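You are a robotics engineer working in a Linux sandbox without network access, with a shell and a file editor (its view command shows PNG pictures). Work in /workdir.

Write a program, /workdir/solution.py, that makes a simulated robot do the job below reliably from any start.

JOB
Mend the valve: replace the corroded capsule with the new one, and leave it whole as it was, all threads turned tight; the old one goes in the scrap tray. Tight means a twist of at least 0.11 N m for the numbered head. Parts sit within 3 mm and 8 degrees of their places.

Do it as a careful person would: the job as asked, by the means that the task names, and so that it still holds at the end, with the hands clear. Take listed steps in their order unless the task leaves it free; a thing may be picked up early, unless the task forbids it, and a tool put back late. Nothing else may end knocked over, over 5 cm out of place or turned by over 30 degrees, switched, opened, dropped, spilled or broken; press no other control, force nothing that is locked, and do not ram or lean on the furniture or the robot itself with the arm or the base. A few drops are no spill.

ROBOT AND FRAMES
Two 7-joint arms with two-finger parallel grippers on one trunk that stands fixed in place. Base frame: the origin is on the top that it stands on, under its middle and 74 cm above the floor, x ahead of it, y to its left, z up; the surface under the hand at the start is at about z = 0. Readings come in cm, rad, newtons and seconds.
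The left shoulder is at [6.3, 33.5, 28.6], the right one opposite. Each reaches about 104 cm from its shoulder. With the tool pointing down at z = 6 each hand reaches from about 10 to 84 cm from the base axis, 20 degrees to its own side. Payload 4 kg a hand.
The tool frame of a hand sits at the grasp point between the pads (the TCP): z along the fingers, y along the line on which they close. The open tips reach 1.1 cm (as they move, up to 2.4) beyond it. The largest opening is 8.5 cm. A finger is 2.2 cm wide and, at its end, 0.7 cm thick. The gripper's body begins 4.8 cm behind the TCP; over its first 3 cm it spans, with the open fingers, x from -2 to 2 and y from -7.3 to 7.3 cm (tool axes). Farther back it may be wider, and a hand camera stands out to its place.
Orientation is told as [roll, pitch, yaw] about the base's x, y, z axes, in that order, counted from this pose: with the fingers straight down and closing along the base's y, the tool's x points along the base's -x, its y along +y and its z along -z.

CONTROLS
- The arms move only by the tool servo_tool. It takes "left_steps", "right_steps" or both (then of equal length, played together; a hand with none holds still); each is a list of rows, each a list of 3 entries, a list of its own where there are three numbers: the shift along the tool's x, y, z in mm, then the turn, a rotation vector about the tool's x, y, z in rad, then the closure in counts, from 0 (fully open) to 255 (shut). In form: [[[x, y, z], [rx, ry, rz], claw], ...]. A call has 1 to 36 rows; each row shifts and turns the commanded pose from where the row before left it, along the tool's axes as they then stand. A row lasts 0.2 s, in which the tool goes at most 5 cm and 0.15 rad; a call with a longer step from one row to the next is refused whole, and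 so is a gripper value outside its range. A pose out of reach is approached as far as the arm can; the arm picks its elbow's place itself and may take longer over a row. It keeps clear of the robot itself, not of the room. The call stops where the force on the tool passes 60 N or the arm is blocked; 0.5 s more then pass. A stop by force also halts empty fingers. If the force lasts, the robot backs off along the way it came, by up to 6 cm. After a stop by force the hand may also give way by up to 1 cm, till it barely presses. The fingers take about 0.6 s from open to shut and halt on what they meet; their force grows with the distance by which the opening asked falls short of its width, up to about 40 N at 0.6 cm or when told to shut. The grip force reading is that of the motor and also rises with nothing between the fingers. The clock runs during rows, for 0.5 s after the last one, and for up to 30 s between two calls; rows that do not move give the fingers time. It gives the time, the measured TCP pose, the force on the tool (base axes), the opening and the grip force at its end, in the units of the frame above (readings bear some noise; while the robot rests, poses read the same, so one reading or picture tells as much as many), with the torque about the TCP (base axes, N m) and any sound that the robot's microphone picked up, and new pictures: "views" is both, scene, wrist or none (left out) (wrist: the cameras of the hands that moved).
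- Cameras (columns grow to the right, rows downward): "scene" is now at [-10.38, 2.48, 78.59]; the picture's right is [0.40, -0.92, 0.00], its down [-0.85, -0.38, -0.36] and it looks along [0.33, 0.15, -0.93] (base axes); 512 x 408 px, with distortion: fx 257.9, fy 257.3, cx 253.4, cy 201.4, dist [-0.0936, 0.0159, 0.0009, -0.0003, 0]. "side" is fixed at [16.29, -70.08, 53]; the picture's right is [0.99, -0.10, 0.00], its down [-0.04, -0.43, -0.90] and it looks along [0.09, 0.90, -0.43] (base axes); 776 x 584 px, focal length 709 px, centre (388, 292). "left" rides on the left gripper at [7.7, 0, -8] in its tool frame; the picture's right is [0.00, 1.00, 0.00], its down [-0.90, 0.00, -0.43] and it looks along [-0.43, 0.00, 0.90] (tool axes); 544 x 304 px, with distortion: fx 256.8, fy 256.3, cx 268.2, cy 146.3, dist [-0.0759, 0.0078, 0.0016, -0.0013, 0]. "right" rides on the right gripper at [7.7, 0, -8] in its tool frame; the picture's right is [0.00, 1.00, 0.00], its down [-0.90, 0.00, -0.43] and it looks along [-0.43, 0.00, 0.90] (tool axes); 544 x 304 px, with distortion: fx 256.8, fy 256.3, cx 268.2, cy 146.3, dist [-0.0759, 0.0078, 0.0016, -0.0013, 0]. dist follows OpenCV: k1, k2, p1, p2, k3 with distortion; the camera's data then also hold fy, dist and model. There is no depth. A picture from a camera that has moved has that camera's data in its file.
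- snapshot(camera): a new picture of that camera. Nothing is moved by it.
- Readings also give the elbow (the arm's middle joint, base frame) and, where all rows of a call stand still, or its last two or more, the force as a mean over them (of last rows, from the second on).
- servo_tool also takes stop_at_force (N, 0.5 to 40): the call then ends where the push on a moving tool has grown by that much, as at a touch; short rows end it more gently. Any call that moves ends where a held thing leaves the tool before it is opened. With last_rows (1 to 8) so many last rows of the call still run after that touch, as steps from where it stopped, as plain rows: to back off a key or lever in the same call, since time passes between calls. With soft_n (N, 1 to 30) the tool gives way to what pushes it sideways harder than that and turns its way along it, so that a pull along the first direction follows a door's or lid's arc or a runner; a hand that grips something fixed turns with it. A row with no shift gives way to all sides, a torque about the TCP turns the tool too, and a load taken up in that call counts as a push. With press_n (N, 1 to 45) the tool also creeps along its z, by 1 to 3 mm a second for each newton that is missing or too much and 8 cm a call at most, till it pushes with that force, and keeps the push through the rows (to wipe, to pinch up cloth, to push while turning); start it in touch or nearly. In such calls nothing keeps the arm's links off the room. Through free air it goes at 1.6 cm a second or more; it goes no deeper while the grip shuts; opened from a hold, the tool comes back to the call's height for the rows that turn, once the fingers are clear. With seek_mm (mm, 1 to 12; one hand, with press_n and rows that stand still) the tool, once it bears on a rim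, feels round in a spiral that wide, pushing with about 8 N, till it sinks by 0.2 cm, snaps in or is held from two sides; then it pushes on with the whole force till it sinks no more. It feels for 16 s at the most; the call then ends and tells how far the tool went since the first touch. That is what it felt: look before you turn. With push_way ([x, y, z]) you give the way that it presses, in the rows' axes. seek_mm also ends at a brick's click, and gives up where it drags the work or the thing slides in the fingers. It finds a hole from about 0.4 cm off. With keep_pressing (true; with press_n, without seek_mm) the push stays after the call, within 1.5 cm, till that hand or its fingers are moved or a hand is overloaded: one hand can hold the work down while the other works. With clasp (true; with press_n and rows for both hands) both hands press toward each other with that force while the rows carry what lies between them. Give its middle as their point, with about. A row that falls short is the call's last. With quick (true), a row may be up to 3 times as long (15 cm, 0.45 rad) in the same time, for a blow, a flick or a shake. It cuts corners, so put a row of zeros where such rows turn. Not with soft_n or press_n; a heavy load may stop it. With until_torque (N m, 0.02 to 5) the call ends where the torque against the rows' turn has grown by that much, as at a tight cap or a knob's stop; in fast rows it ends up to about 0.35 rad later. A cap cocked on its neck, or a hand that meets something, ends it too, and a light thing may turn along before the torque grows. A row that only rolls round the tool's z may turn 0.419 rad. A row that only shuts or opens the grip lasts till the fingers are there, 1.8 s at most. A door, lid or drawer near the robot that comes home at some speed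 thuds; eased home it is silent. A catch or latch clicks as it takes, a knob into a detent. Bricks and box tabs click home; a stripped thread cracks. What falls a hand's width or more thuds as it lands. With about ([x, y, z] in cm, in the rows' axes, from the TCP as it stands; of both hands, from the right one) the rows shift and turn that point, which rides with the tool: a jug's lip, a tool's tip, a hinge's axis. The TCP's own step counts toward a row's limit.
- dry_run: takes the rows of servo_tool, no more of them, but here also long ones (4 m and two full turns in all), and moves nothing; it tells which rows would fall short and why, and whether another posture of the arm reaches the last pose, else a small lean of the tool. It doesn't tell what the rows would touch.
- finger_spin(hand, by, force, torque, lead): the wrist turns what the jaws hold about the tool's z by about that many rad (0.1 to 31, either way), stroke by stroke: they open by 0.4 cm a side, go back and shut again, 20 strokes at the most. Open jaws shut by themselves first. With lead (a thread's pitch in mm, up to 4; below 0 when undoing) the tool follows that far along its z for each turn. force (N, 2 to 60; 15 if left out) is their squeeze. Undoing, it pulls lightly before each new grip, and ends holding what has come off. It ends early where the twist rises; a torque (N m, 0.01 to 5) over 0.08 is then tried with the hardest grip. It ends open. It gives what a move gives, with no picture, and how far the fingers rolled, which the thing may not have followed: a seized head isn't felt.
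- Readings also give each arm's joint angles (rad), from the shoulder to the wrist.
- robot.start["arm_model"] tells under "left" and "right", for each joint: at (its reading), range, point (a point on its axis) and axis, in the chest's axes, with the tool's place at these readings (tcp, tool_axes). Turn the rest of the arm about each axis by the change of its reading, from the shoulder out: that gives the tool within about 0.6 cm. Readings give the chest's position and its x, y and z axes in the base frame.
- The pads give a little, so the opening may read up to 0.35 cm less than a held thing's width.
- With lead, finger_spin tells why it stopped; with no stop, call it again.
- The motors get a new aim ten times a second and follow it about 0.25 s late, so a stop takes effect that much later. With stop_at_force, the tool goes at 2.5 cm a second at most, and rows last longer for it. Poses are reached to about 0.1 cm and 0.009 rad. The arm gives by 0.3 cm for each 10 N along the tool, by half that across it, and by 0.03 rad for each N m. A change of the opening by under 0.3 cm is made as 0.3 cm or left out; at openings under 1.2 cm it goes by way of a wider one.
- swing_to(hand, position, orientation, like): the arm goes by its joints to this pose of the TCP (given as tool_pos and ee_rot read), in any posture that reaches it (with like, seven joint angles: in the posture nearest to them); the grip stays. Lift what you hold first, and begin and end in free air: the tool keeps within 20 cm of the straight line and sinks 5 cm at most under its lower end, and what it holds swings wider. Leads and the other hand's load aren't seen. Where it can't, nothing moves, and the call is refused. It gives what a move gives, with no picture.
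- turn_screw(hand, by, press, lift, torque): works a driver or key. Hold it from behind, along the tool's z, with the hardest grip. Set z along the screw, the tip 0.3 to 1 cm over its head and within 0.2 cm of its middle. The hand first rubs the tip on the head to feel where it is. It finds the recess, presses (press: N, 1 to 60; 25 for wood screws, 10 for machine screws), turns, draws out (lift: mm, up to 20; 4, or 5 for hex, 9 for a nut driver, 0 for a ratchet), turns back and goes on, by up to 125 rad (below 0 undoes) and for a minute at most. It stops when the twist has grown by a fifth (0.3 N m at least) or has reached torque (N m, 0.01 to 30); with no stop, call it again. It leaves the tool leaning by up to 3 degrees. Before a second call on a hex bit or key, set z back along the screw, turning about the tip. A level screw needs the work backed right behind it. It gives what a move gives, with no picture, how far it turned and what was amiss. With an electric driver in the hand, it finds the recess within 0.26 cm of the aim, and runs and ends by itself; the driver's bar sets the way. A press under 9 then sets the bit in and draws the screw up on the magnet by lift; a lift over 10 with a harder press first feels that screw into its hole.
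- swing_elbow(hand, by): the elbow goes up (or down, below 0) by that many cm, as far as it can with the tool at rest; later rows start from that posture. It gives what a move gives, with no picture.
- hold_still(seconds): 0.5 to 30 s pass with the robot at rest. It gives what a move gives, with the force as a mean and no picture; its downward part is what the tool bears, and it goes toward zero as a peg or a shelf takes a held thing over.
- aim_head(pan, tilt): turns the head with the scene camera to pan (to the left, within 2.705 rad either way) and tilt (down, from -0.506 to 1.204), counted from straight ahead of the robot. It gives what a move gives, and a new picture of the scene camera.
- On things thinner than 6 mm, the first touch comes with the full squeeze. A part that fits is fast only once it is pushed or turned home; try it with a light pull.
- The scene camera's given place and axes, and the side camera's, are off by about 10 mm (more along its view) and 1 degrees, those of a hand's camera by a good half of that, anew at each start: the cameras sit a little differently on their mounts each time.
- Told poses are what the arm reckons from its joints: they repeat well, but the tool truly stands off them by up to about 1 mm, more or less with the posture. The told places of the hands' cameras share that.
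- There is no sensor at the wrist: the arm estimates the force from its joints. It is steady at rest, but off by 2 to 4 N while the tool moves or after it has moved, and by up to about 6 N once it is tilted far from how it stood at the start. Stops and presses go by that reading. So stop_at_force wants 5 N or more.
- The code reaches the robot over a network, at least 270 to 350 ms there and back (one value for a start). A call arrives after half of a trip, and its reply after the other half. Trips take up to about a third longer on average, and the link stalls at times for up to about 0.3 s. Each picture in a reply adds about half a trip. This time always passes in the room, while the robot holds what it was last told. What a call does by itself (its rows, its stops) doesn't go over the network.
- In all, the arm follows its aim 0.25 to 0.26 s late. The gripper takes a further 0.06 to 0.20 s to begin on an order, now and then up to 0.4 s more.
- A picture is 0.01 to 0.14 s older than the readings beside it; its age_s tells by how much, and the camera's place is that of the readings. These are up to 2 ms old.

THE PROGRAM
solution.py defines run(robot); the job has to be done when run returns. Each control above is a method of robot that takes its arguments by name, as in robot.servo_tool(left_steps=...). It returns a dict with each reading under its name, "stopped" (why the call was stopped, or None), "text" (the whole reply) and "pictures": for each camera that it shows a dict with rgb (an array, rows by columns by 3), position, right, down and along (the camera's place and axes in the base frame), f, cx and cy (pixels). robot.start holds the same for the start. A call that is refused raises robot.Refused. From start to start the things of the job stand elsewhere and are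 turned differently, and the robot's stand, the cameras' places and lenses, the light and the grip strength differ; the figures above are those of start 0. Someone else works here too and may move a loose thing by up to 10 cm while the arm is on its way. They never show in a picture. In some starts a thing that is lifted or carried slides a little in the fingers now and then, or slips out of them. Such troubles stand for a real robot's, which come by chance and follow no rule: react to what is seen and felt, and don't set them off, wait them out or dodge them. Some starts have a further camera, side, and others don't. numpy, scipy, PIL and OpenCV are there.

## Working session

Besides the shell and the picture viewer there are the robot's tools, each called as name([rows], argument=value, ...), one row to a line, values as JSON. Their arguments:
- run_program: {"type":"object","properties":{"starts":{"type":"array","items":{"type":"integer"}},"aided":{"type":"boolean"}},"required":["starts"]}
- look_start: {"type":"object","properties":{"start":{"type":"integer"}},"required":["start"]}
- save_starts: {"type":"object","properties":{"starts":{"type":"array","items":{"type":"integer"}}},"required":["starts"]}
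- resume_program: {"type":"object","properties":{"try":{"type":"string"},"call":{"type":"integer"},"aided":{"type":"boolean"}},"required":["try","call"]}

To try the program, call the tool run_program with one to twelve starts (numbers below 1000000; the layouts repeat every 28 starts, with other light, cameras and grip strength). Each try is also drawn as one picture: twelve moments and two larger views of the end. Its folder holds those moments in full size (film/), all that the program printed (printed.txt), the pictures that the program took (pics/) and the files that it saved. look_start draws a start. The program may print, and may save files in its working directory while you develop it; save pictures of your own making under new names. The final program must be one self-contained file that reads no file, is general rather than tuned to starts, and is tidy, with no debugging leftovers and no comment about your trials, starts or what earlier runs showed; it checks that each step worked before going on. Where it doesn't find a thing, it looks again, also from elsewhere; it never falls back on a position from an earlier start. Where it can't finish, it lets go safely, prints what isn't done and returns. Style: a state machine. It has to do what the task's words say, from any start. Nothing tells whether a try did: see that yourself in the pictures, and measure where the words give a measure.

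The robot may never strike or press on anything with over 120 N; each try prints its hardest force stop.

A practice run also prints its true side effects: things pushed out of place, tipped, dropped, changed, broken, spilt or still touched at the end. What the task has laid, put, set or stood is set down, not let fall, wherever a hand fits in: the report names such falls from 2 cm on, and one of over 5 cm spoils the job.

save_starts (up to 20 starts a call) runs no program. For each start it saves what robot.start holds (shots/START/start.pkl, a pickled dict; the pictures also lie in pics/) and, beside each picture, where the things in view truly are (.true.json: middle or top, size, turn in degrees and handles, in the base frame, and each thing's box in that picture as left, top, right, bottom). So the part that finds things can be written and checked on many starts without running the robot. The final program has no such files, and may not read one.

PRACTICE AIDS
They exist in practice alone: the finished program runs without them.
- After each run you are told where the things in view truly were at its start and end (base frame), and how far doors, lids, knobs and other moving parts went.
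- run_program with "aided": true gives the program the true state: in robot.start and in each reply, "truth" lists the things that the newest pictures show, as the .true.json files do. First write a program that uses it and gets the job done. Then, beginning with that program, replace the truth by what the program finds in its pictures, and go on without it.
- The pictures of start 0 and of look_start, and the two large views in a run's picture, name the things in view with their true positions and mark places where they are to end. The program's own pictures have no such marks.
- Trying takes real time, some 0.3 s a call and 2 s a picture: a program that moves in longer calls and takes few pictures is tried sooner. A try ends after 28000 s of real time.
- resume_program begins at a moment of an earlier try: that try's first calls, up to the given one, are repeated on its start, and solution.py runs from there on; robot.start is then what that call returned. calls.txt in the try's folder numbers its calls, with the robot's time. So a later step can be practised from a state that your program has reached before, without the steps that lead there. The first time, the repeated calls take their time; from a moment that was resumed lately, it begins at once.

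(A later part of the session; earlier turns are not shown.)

View /workdir/v/sheet_044_start424.png

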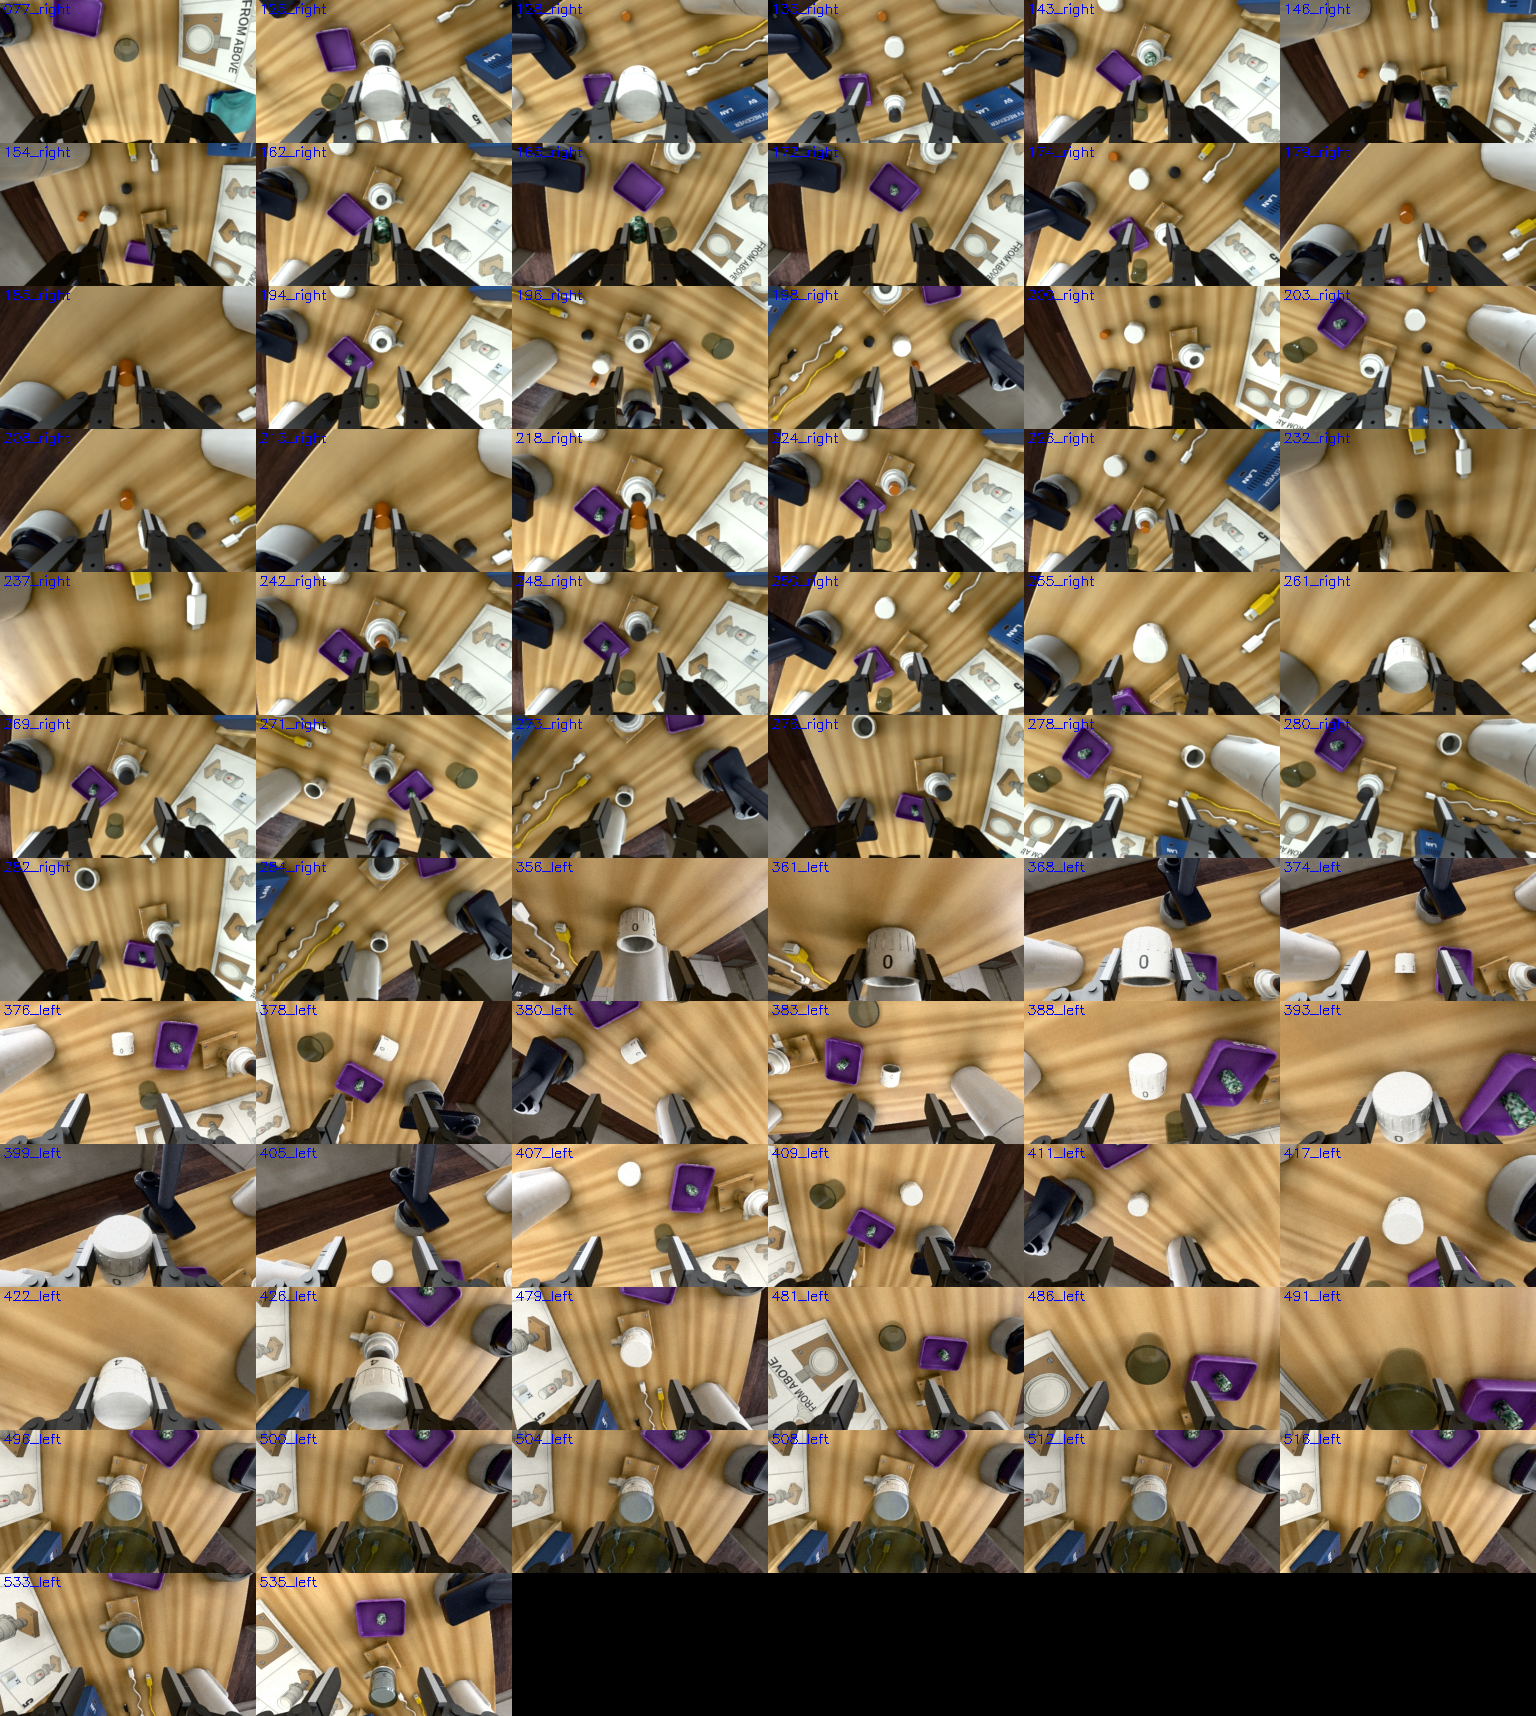

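```bash
cd /workdir && cat dev/sheet.py; ls; ls -d */044_start42* 2>/dev/null
```

```text
import cv2, numpy as np, glob, os, sys
run, first = sys.argv[1], int(sys.argv[2])
fs = [f for f in sorted(glob.glob(f'/workdir/runs/{run}/pics/*.png')) if 'scene' not in f and 'side' not in f][first:]
ims = []
for f in fs:
    im = cv2.resize(cv2.imread(f), (256, 143)); cv2.putText(im, os.path.basename(f)[:-4], (3, 13), 0, 0.45, (255, 0, 0), 1); ims.append(im)
while len(ims) % 6: ims.append(np.zeros_like(ims[0]))
cv2.imwrite(f'/workdir/v/sheet_{run}.png', np.vstack([np.hstack(ims[i:i+6]) for i in range(0, len(ims), 6)]))
dev
final.py
pics
runs
shots
solution.py
start0
v
runs/044_start420
runs/044_start421
runs/044_start422
runs/044_start423
runs/044_start424
runs/044_start425
runs/044_start426
runs/044_start427
runs/044_start428
runs/044_start429
```

```bash
cd /workdir && for d in runs/04[2-4]_start*; do n=$(wc -l < $d/calls.txt); p=$(ls $d/pics/*.png | wc -l); echo "$d calls=$n pics=$p $(tail -1 $d/calls.txt | cut -c1-60) | $(cat $d/printed.txt | tr '\n' ' ' | cut -c1-160)"; done; head -30 runs/044_start424/calls.txt; ls runs/044_start424
```

```text
runs/042_start430 calls=288 pics=54 288 760.8 s servo_tool | The valve is mended, and the corroded capsule is in the scrap tray. 
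runs/042_start431 calls=288 pics=55 288 732.7 s servo_tool | The valve is mended, and the corroded capsule is in the scrap tray. 
runs/042_start432 calls=308 pics=61 308 805.6 s servo_tool | The valve is mended, and the corroded capsule is in the scrap tray. 
runs/042_start433 calls=336 pics=68 336 867.4 s servo_tool | The valve is mended, and the corroded capsule is in the scrap tray. 
runs/042_start434 calls=296 pics=54 296 774.5 s servo_tool | The valve is mended, and the corroded capsule is in the scrap tray. 
runs/042_start435 calls=288 pics=54 288 724.0 s servo_tool | The valve is mended, and the corroded capsule is in the scrap tray. 
runs/042_start436 calls=297 pics=57 297 745.2 s servo_tool | The valve is mended, and the corroded capsule is in the scrap tray. 
runs/042_start437 calls=289 pics=55 289 765.2 s servo_tool | The valve is mended, and the corroded capsule is in the scrap tray. 
runs/042_start438 calls=303 pics=60 303 759.6 s servo_tool | The valve is mended, and the corroded capsule is in the scrap tray. 
runs/043_start439 calls=309 pics=57 309 823.2 s servo_tool | The valve is mended, and the corroded capsule is in the scrap tray. 
runs/043_start440 calls=291 pics=54 291 741.5 s servo_tool | The valve is mended, and the corroded capsule is in the scrap tray. 
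runs/043_start441 calls=373 pics=76 373 931.0 s servo_tool | The valve is mended, and the corroded capsule is in the scrap tray. 
runs/043_start442 calls=291 pics=57 291 779.7 s servo_tool | The valve is mended, and the corroded capsule is in the scrap tray. 
runs/043_start443 calls=325 pics=66 325 851.5 s servo_tool | The valve is mended, and the corroded capsule is in the scrap tray. 
runs/043_start444 calls=314 pics=62 314 813.9 s servo_tool | The valve is mended, and the corroded capsule is in the scrap tray. 
runs/043_start445 calls=284 pics=54 284 738.6 s servo_tool | The valve is mended, and the corroded capsule is in the scrap tray. 
runs/043_start446 calls=296 pics=55 296 769.9 s servo_tool | The valve is mended, and the corroded capsule is in the scrap tray. 
runs/043_start447 calls=288 pics=54 288 758.5 s servo_tool | The valve is mended, and the corroded capsule is in the scrap tray. 
runs/044_start420 calls=304 pics=58 304 761.3 s servo_tool | The valve is mended, and the corroded capsule is in the scrap tray. 
runs/044_start421 calls=297 pics=57 297 762.2 s servo_tool | The valve is mended, and the corroded capsule is in the scrap tray. 
runs/044_start422 calls=312 pics=64 312 788.0 s servo_tool | The valve is mended, and the corroded capsule is in the scrap tray. 
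runs/044_start423 calls=312 pics=61 312 813.0 s servo_tool | The valve is mended, and the corroded capsule is in the scrap tray. 
runs/044_start424 calls=484 pics=91 484 1098.8 s servo_tool | The valve is mended, and the corroded capsule is in the scrap tray. 
runs/044_start425 calls=292 pics=54 292 719.5 s servo_tool | The valve is mended, and the corroded capsule is in the scrap tray. 
runs/044_start426 calls=299 pics=57 299 783.8 s servo_tool | The valve is mended, and the corroded capsule is in the scrap tray. 
runs/044_start427 calls=287 pics=55 287 714.9 s servo_tool | The valve is mended, and the corroded capsule is in the scrap tray. 
runs/044_start428 calls=306 pics=56 306 792.9 s servo_tool | The valve is mended, and the corroded capsule is in the scrap tray. 
runs/044_start429 calls=291 pics=56 291 751.1 s servo_tool | The valve is mended, and the corroded capsule is in the scrap tray. 
1 6.3 s servo_tool
2 12.2 s servo_tool
3 13.2 s servo_tool
4 20.0 s swing_to
5 21.5 s aim_head
6 27.4 s servo_tool
7 27.7 s snapshot
8 33.2 s servo_tool
9 33.5 s snapshot
10 41.8 s servo_tool
11 43.4 s servo_tool
12 43.8 s snapshot
13 46.3 s servo_tool
14 46.6 s snapshot
15 54.9 s servo_tool
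16 56.6 s servo_tool
17 56.9 s snapshot
18 60.1 s servo_tool
19 60.5 s snapshot
20 67.0 s servo_tool
21 67.3 s snapshot
22 71.0 s servo_tool
23 71.3 s snapshot
24 78.1 s servo_tool
25 84.9 s servo_tool
26 85.3 s snapshot
27 90.8 s servo_tool
28 91.1 s snapshot
29 99.3 s servo_tool
30 101.0 s servo_tool
calls.txt
film
film.png
pics
printed.txt
solution.py
```

View /workdir/v/sheet_042_start432.png

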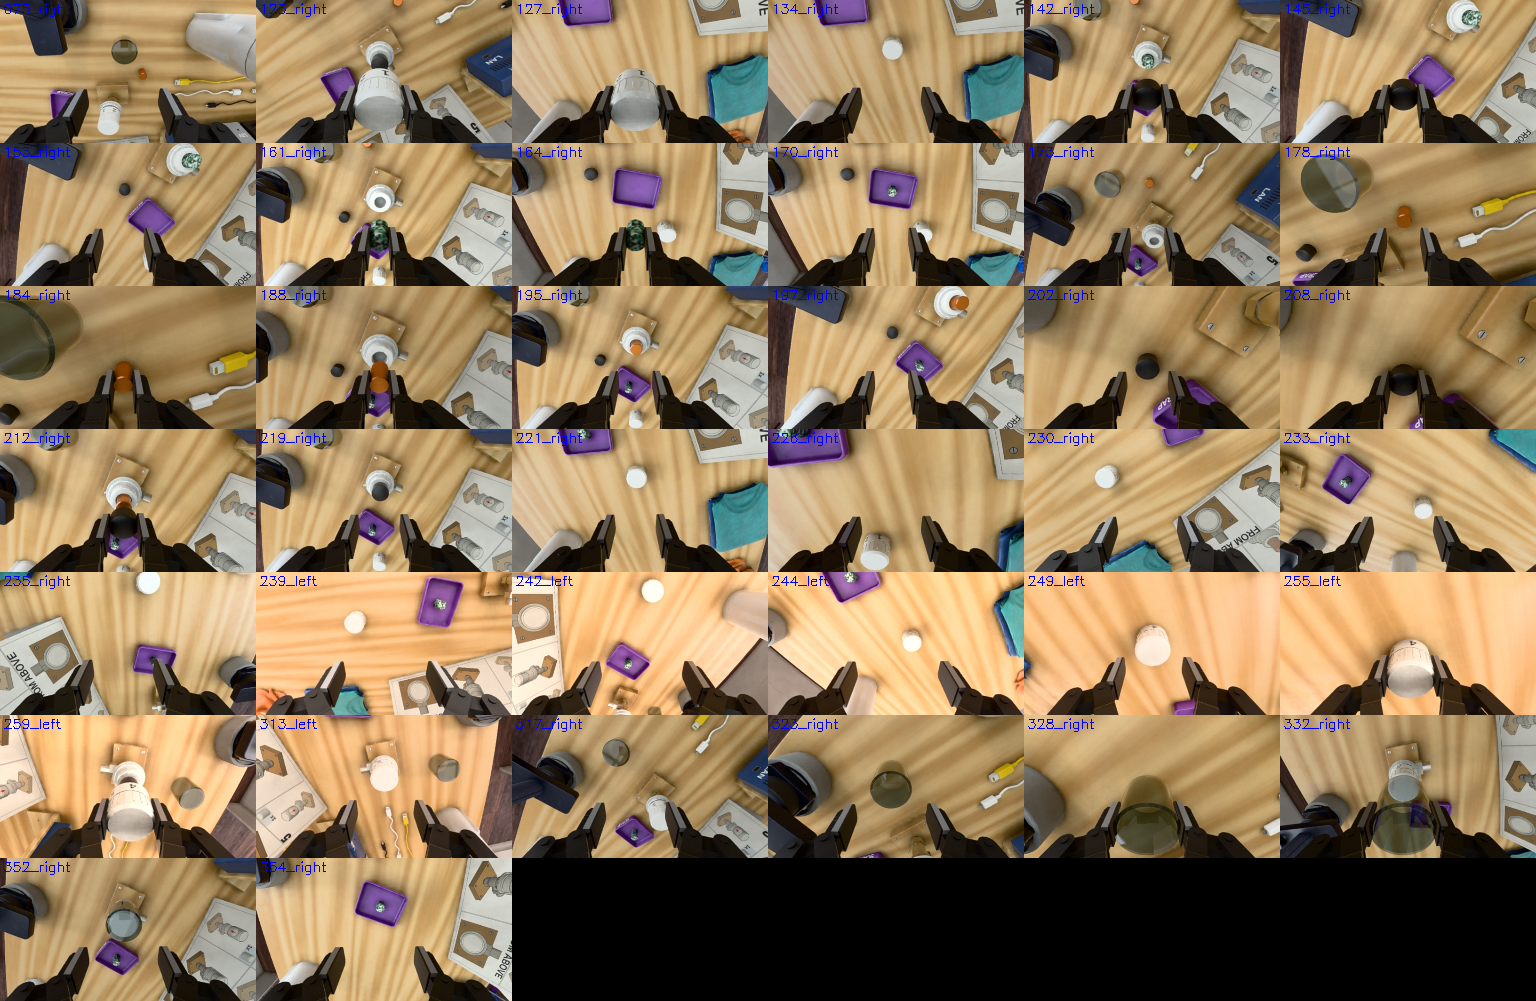

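```bash
cd /workdir && for r in 042_start433 043_start441 043_start443 043_start444 044_start422 044_start423 042_start438 044_start420; do python dev/sheet.py $r 18; done; ls v | grep sheet
```

```text
sheet_042_start432.png
sheet_042_start433.png
sheet_042_start434.png
sheet_042_start438.png
sheet_043_start441.png
sheet_043_start443.png
sheet_043_start444.png
sheet_044_start420.png
sheet_044_start422.png
sheet_044_start423.png
sheet_044_start424.png
```

View /workdir/v/sheet_042_start433.png

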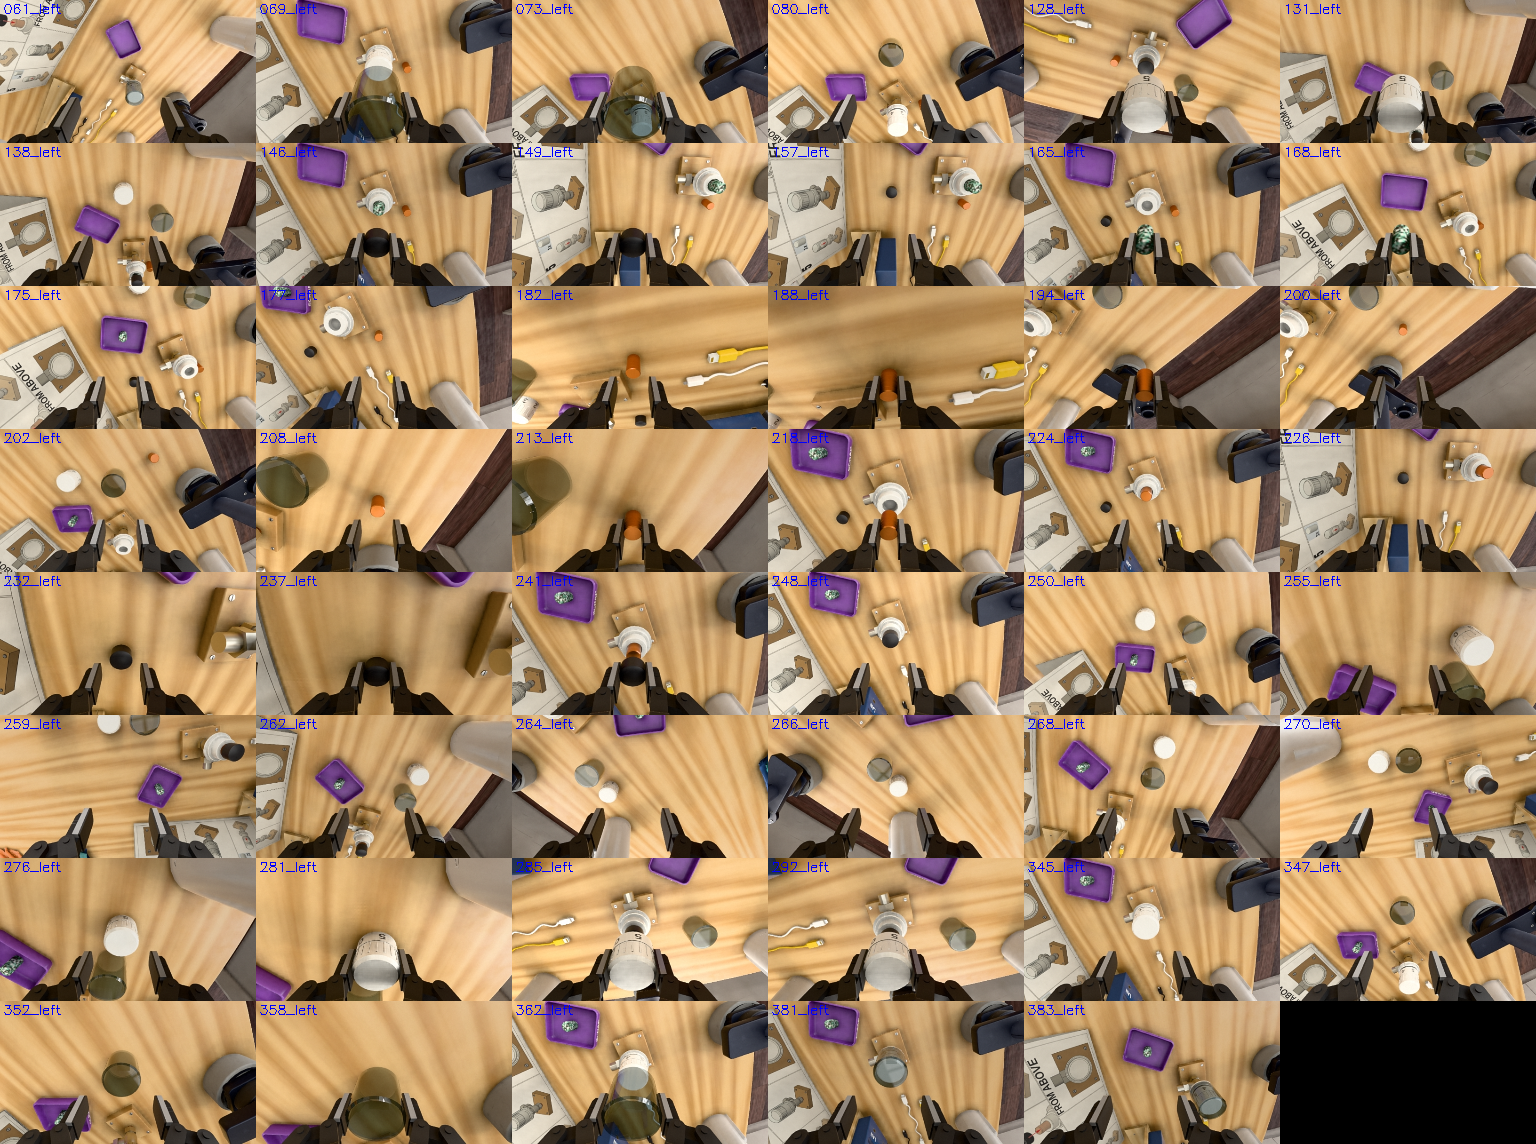

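View /workdir/v/sheet_043_start441.png

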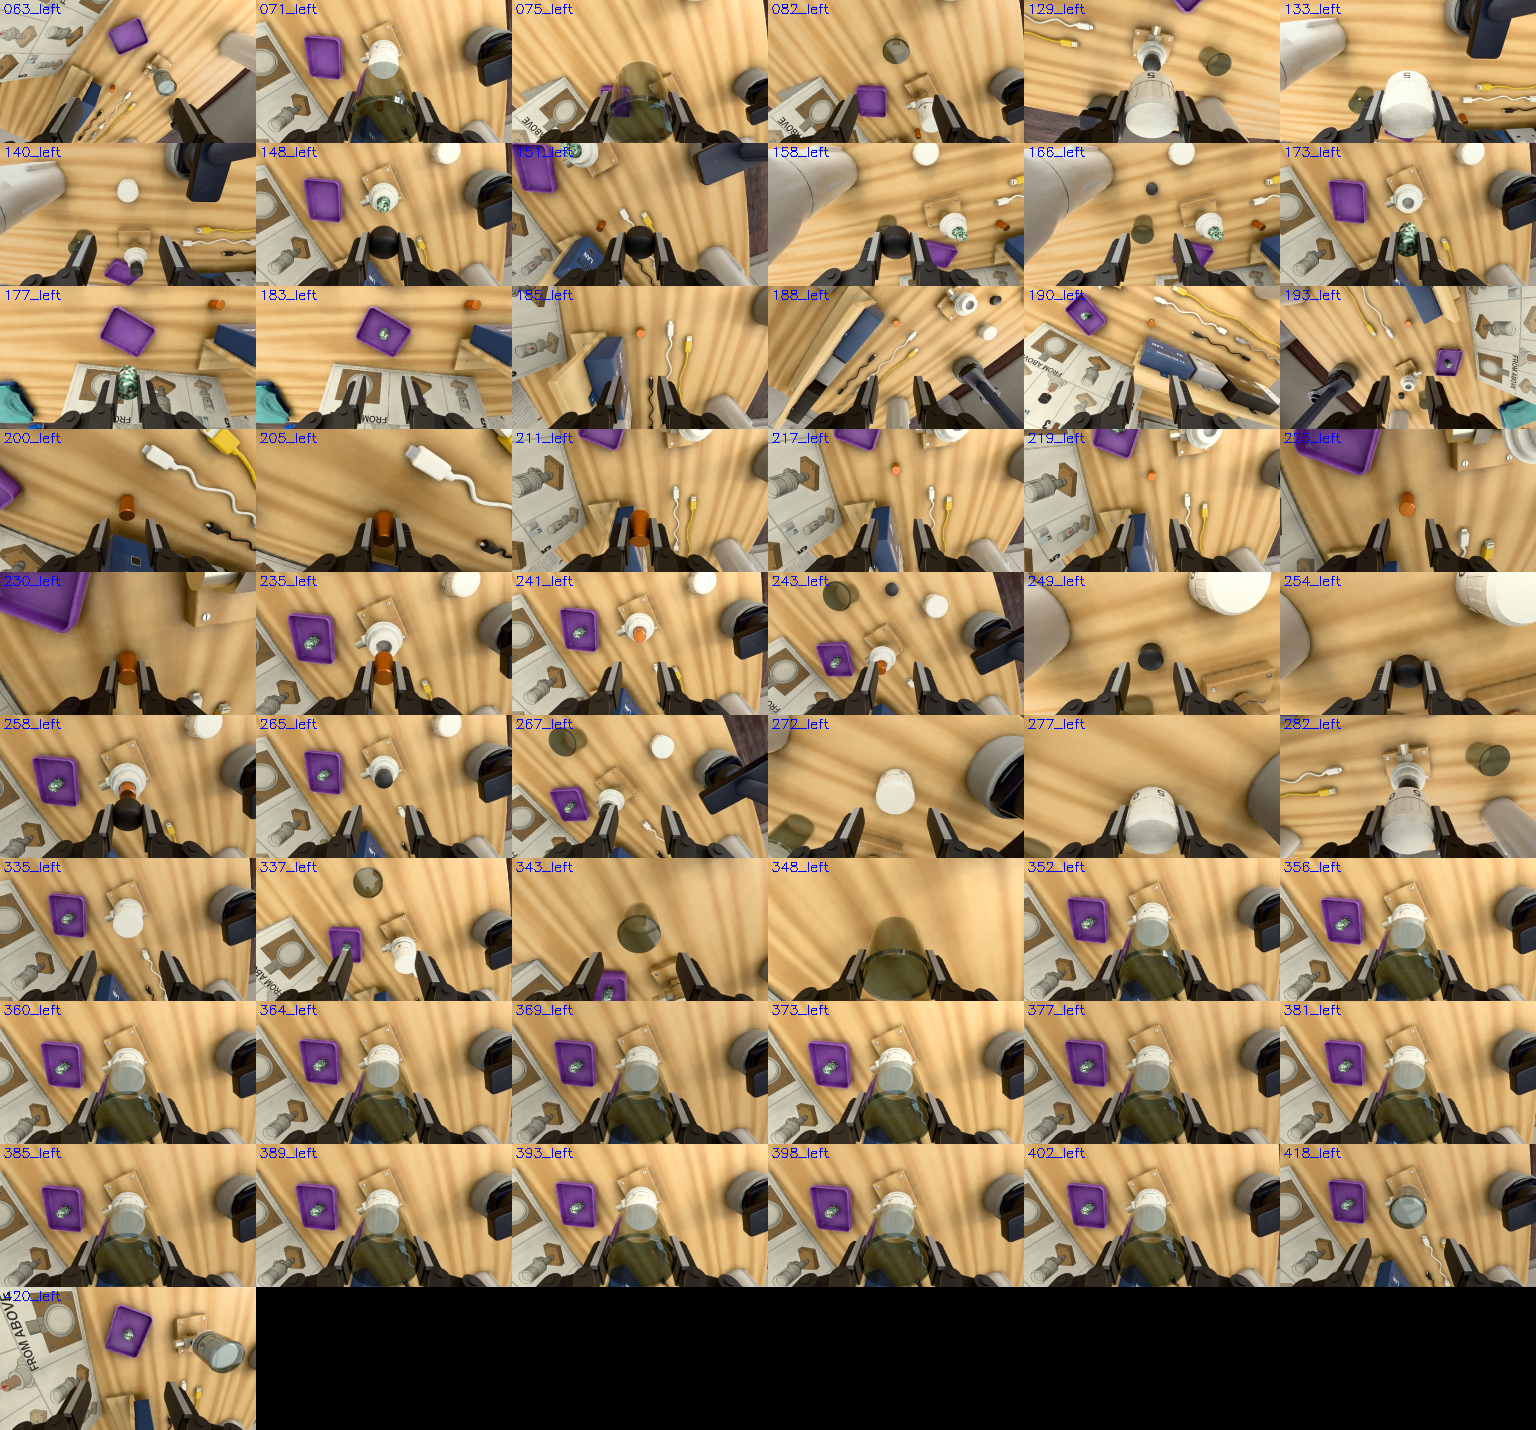

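View /workdir/v/sheet_043_start443.png

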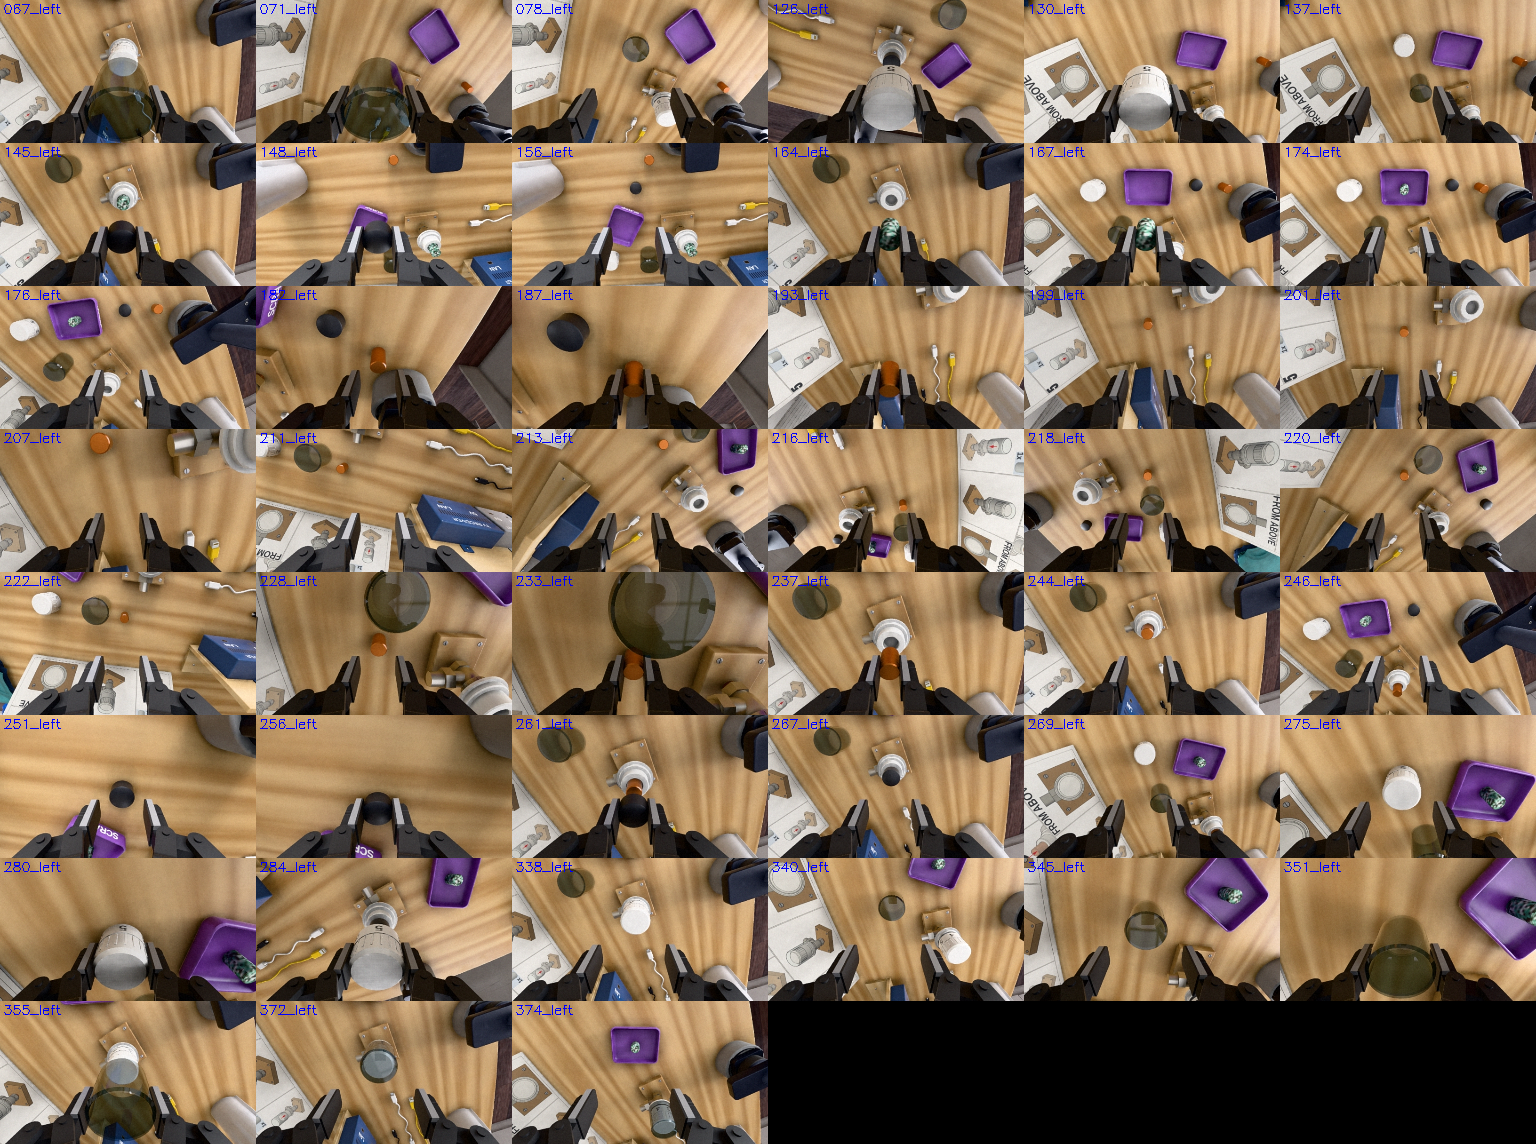

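View /workdir/v/sheet_043_start444.png

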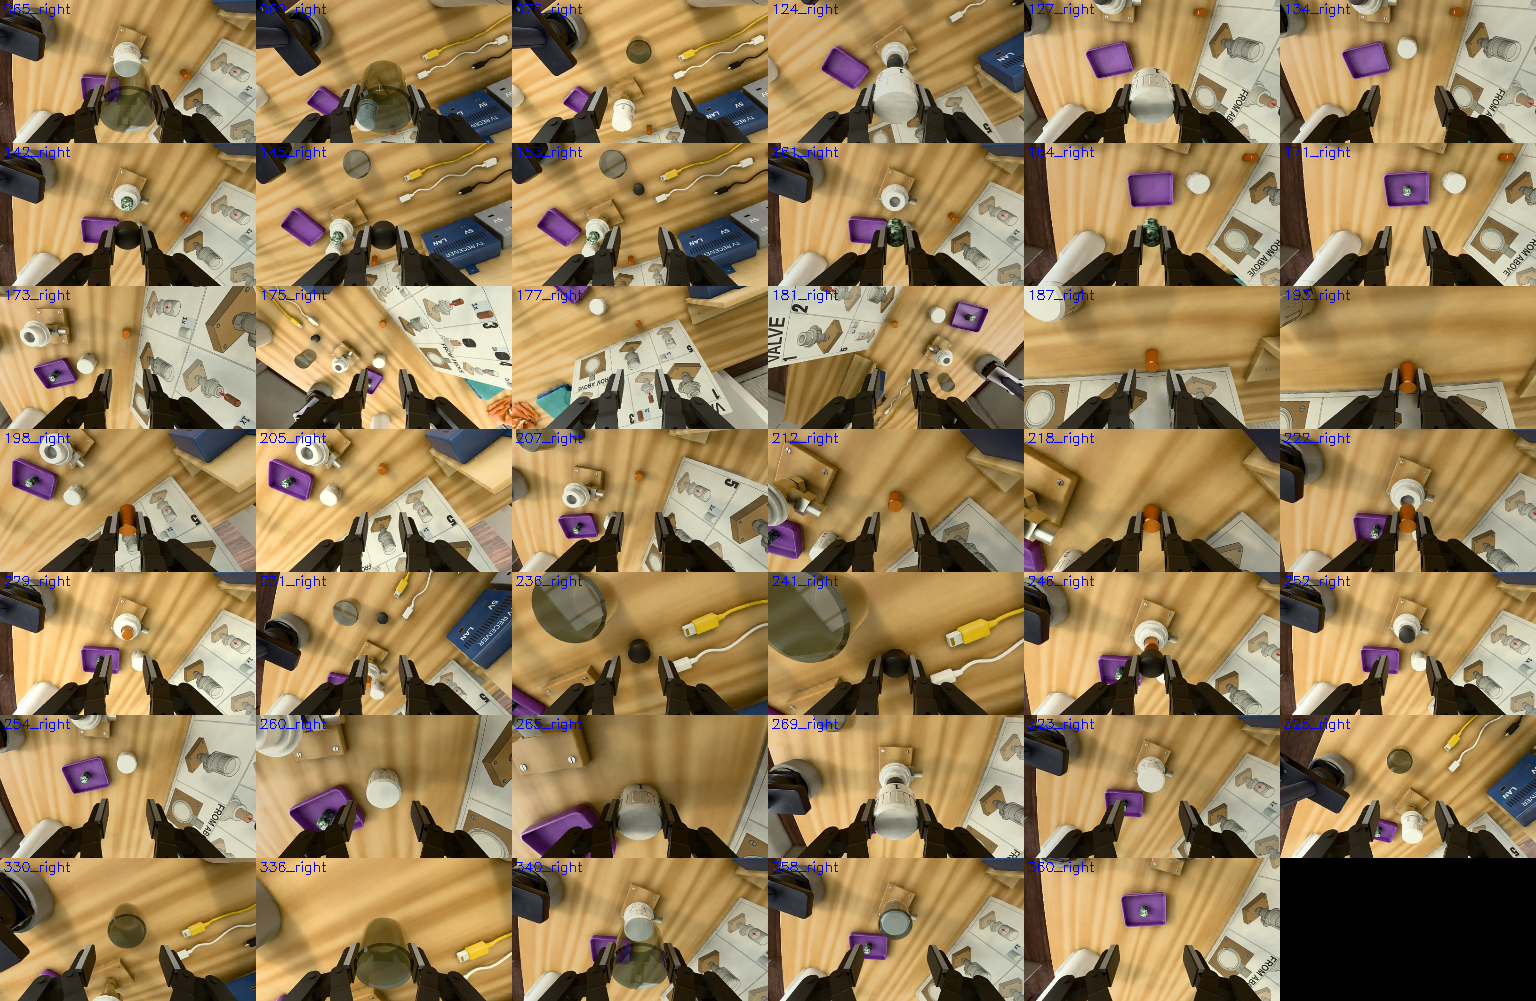

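```bash
cd /workdir && grep -n "def " solution.py | sed -n 1,200p
```

```text
47:    def lying(self):
53:def unit(v):
57:def turn(vector):
61:def level(heading):
65:def across(axis):
71:def grid(*ranges):
75:def drum(centre, radius, height, axis=UP):
82:def standing(part, spot, foot=0.0):
86:def half_height(part, axis):
91:def tip_length(width):
97:def highest(scored):
101:def ramp(x, zero, one):
110:    def __init__(self, picture, mount=np.zeros(6)):
118:    def remount(self, mount):
125:    def sort_colours(self):
152:    def project(self, points):
163:    def sample(image, pixels):
170:    def share(self, tint, points):
176:    def without(self, things):
187:def blob_scores(view, part, centres, axis):
202:def best_blob(views, part, centres, axes, doubt=lambda centres: 0):
215:def outline(part, pose, eye):
240:def find_edges(view, tint, points, normals, reach):
259:def edge_errors(view, points, edges):
264:def softened(errors, weights):
269:def fit_pose(views, part, pose, shifts, turns=()):
276:    def moved(x):
280:    def errors(x):
299:def closed_top(view, part, pose):
320:def find_guard(view, around, radius, step):
327:def find_tray(view):
341:def calibrate(views, around):
357:        def errors(x):
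381:def tool_rotation(yaw, pitch=0.0):
386:def yaw_of(rotation):
390:def wrapped(angle):
394:def above(position):
398:def finger_corners(width):
405:def hand_balls(gauge, play):
424:    def __init__(self, robot, side):
438:    def read(self, reply):
447:    def bearing(self, position):
450:    def facing(self, position, wrist, pitch=0.0):
454:    def wrist_at(self, position, rotation):
458:    def wrist(self):
462:    def droop(self, position, rotation):
470:    def rows(self, poses, step, angle=0.13):
484:    def follow(self, poses, step=4.0, angle=0.13, **limits):
507:    def move(self, position, rotation=None, **options):
510:    def feel(self, position, rotation=None, force=TOUCH, step=0.25):
514:    def route(self, position, rotation):
526:    def travel(self, position, rotation):
541:    def untwist(self):
546:    def lift_elbow(self):
551:    def swing_aside(self):
561:    def rise(self):
564:    def backwards(self, distance):
567:    def reaches(self, position, rotation):
572:    def set_fingers(self, opening):
577:    def rest(self, seconds=0.5):
580:    def look(self):
584:    def retire(self):
600:def post_drums(posts):
609:    def __init__(self):
613:    def carve(self, view, margin=5):
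624:    def leave_out(self, spot, radius):
630:    def bare(self, spots, width=1):
635:    def room(self, points, posts):
653:    def __init__(self):
662:    def in_tray(self, spots):
666:    def floor(self, spots):
669:    def others(self, part):
672:    def posts(self, without):
681:    def hand_room(self, grasps, without):
689:    def parking(self, arm, part):
705:    def doubt(self, spots):
710:    def sight(self, views, part, around, radius, families=([UP], HEADINGS[:6], HEADINGS[6:])):
729:    def right_end_up(self, views, part, pose):
741:    def follow(self, view, part, radius=4):
750:    def gone(self, view, part):
757:    def on_valve(self, view, part):
766:    def update(self, view, without):
820:def gauge_of(part, pose, rotation):
824:def grasp_point(part, pose, rotation, depth):
829:def free_depth(part, axis, pitch):
834:def settled(axis):
839:def quarter_turns(part, axis):
845:def landings(part, axis, depth):
858:def grasps(part, pose, bearing):
883:    def __init__(self, robot):
896:    def run(self):
912:    def scrapped(self):
917:    def due(self):
925:    def undone(self):
930:    def stand_down(self):
943:    def use(self, arm):
948:    def arms_for(self, *spots):
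950:        def strain(arm):
957:    def look_down(self, spot, height, wrist):
966:    def look_round(self, spot):
973:    def at_valve(self, foot, wrist):
978:    def carrying_to(self, centre, rotation):
981:    def held_pose(self):
984:    def hold(self, pose):
987:    def check_grip(self):
991:    def grip(self, pose, squeeze=0.75):
999:    def open_for(self, gauge, play=1.5):
1003:    def release(self):
1009:    def let_go(self):
1016:    def measure_held(self, way=-UP, shifts=np.arange(-0.8, 1.7, 0.4)):
1026:    def best_grasp(self, options, least_room):
1048:    def ways_down(self, spots):
1064:    def set_down(self, spots):
1091:    def back_off(self, record, entry):
1099:    def confirm_loose(self):
1103:    def shows_on_valve(self, part):
1107:    def grip_on_valve(self):
1117:    def stroke(self, foot, wrist, lead=THREAD_LEAD, **limits):
1124:    def regrip_head(self, foot, wrist, squeeze):
1128:    def lifts_freely(self):
1133:    def survey(self):
1165:    def search_valve(self):
1172:    def set_camera_right(self, around):
1190:    def choose(self):
1196:    def take(self):
1207:    def unscrew(self):
1217:    def draw_off(self):
1226:    def go_after(self):
1233:    def found(self):
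1238:    def find(self):
1249:    def search(self):
1282:    def look_at_end(self, pose):
1288:    def plan_grasp(self, pose):
1296:    def pick(self):
1337:    def park(self):
1340:    def scrap(self):
1347:    def fit(self):
1355:        def offered(foot, shift=np.zeros(3)):
1377:    def thread_takes(self, wrist):
1383:    def confirm_fitted(self):
1394:    def screw(self):
1411:    def snap(self):
1428:    def recover(self):
1444:    def inspect(self):
1451:def run(robot):
```

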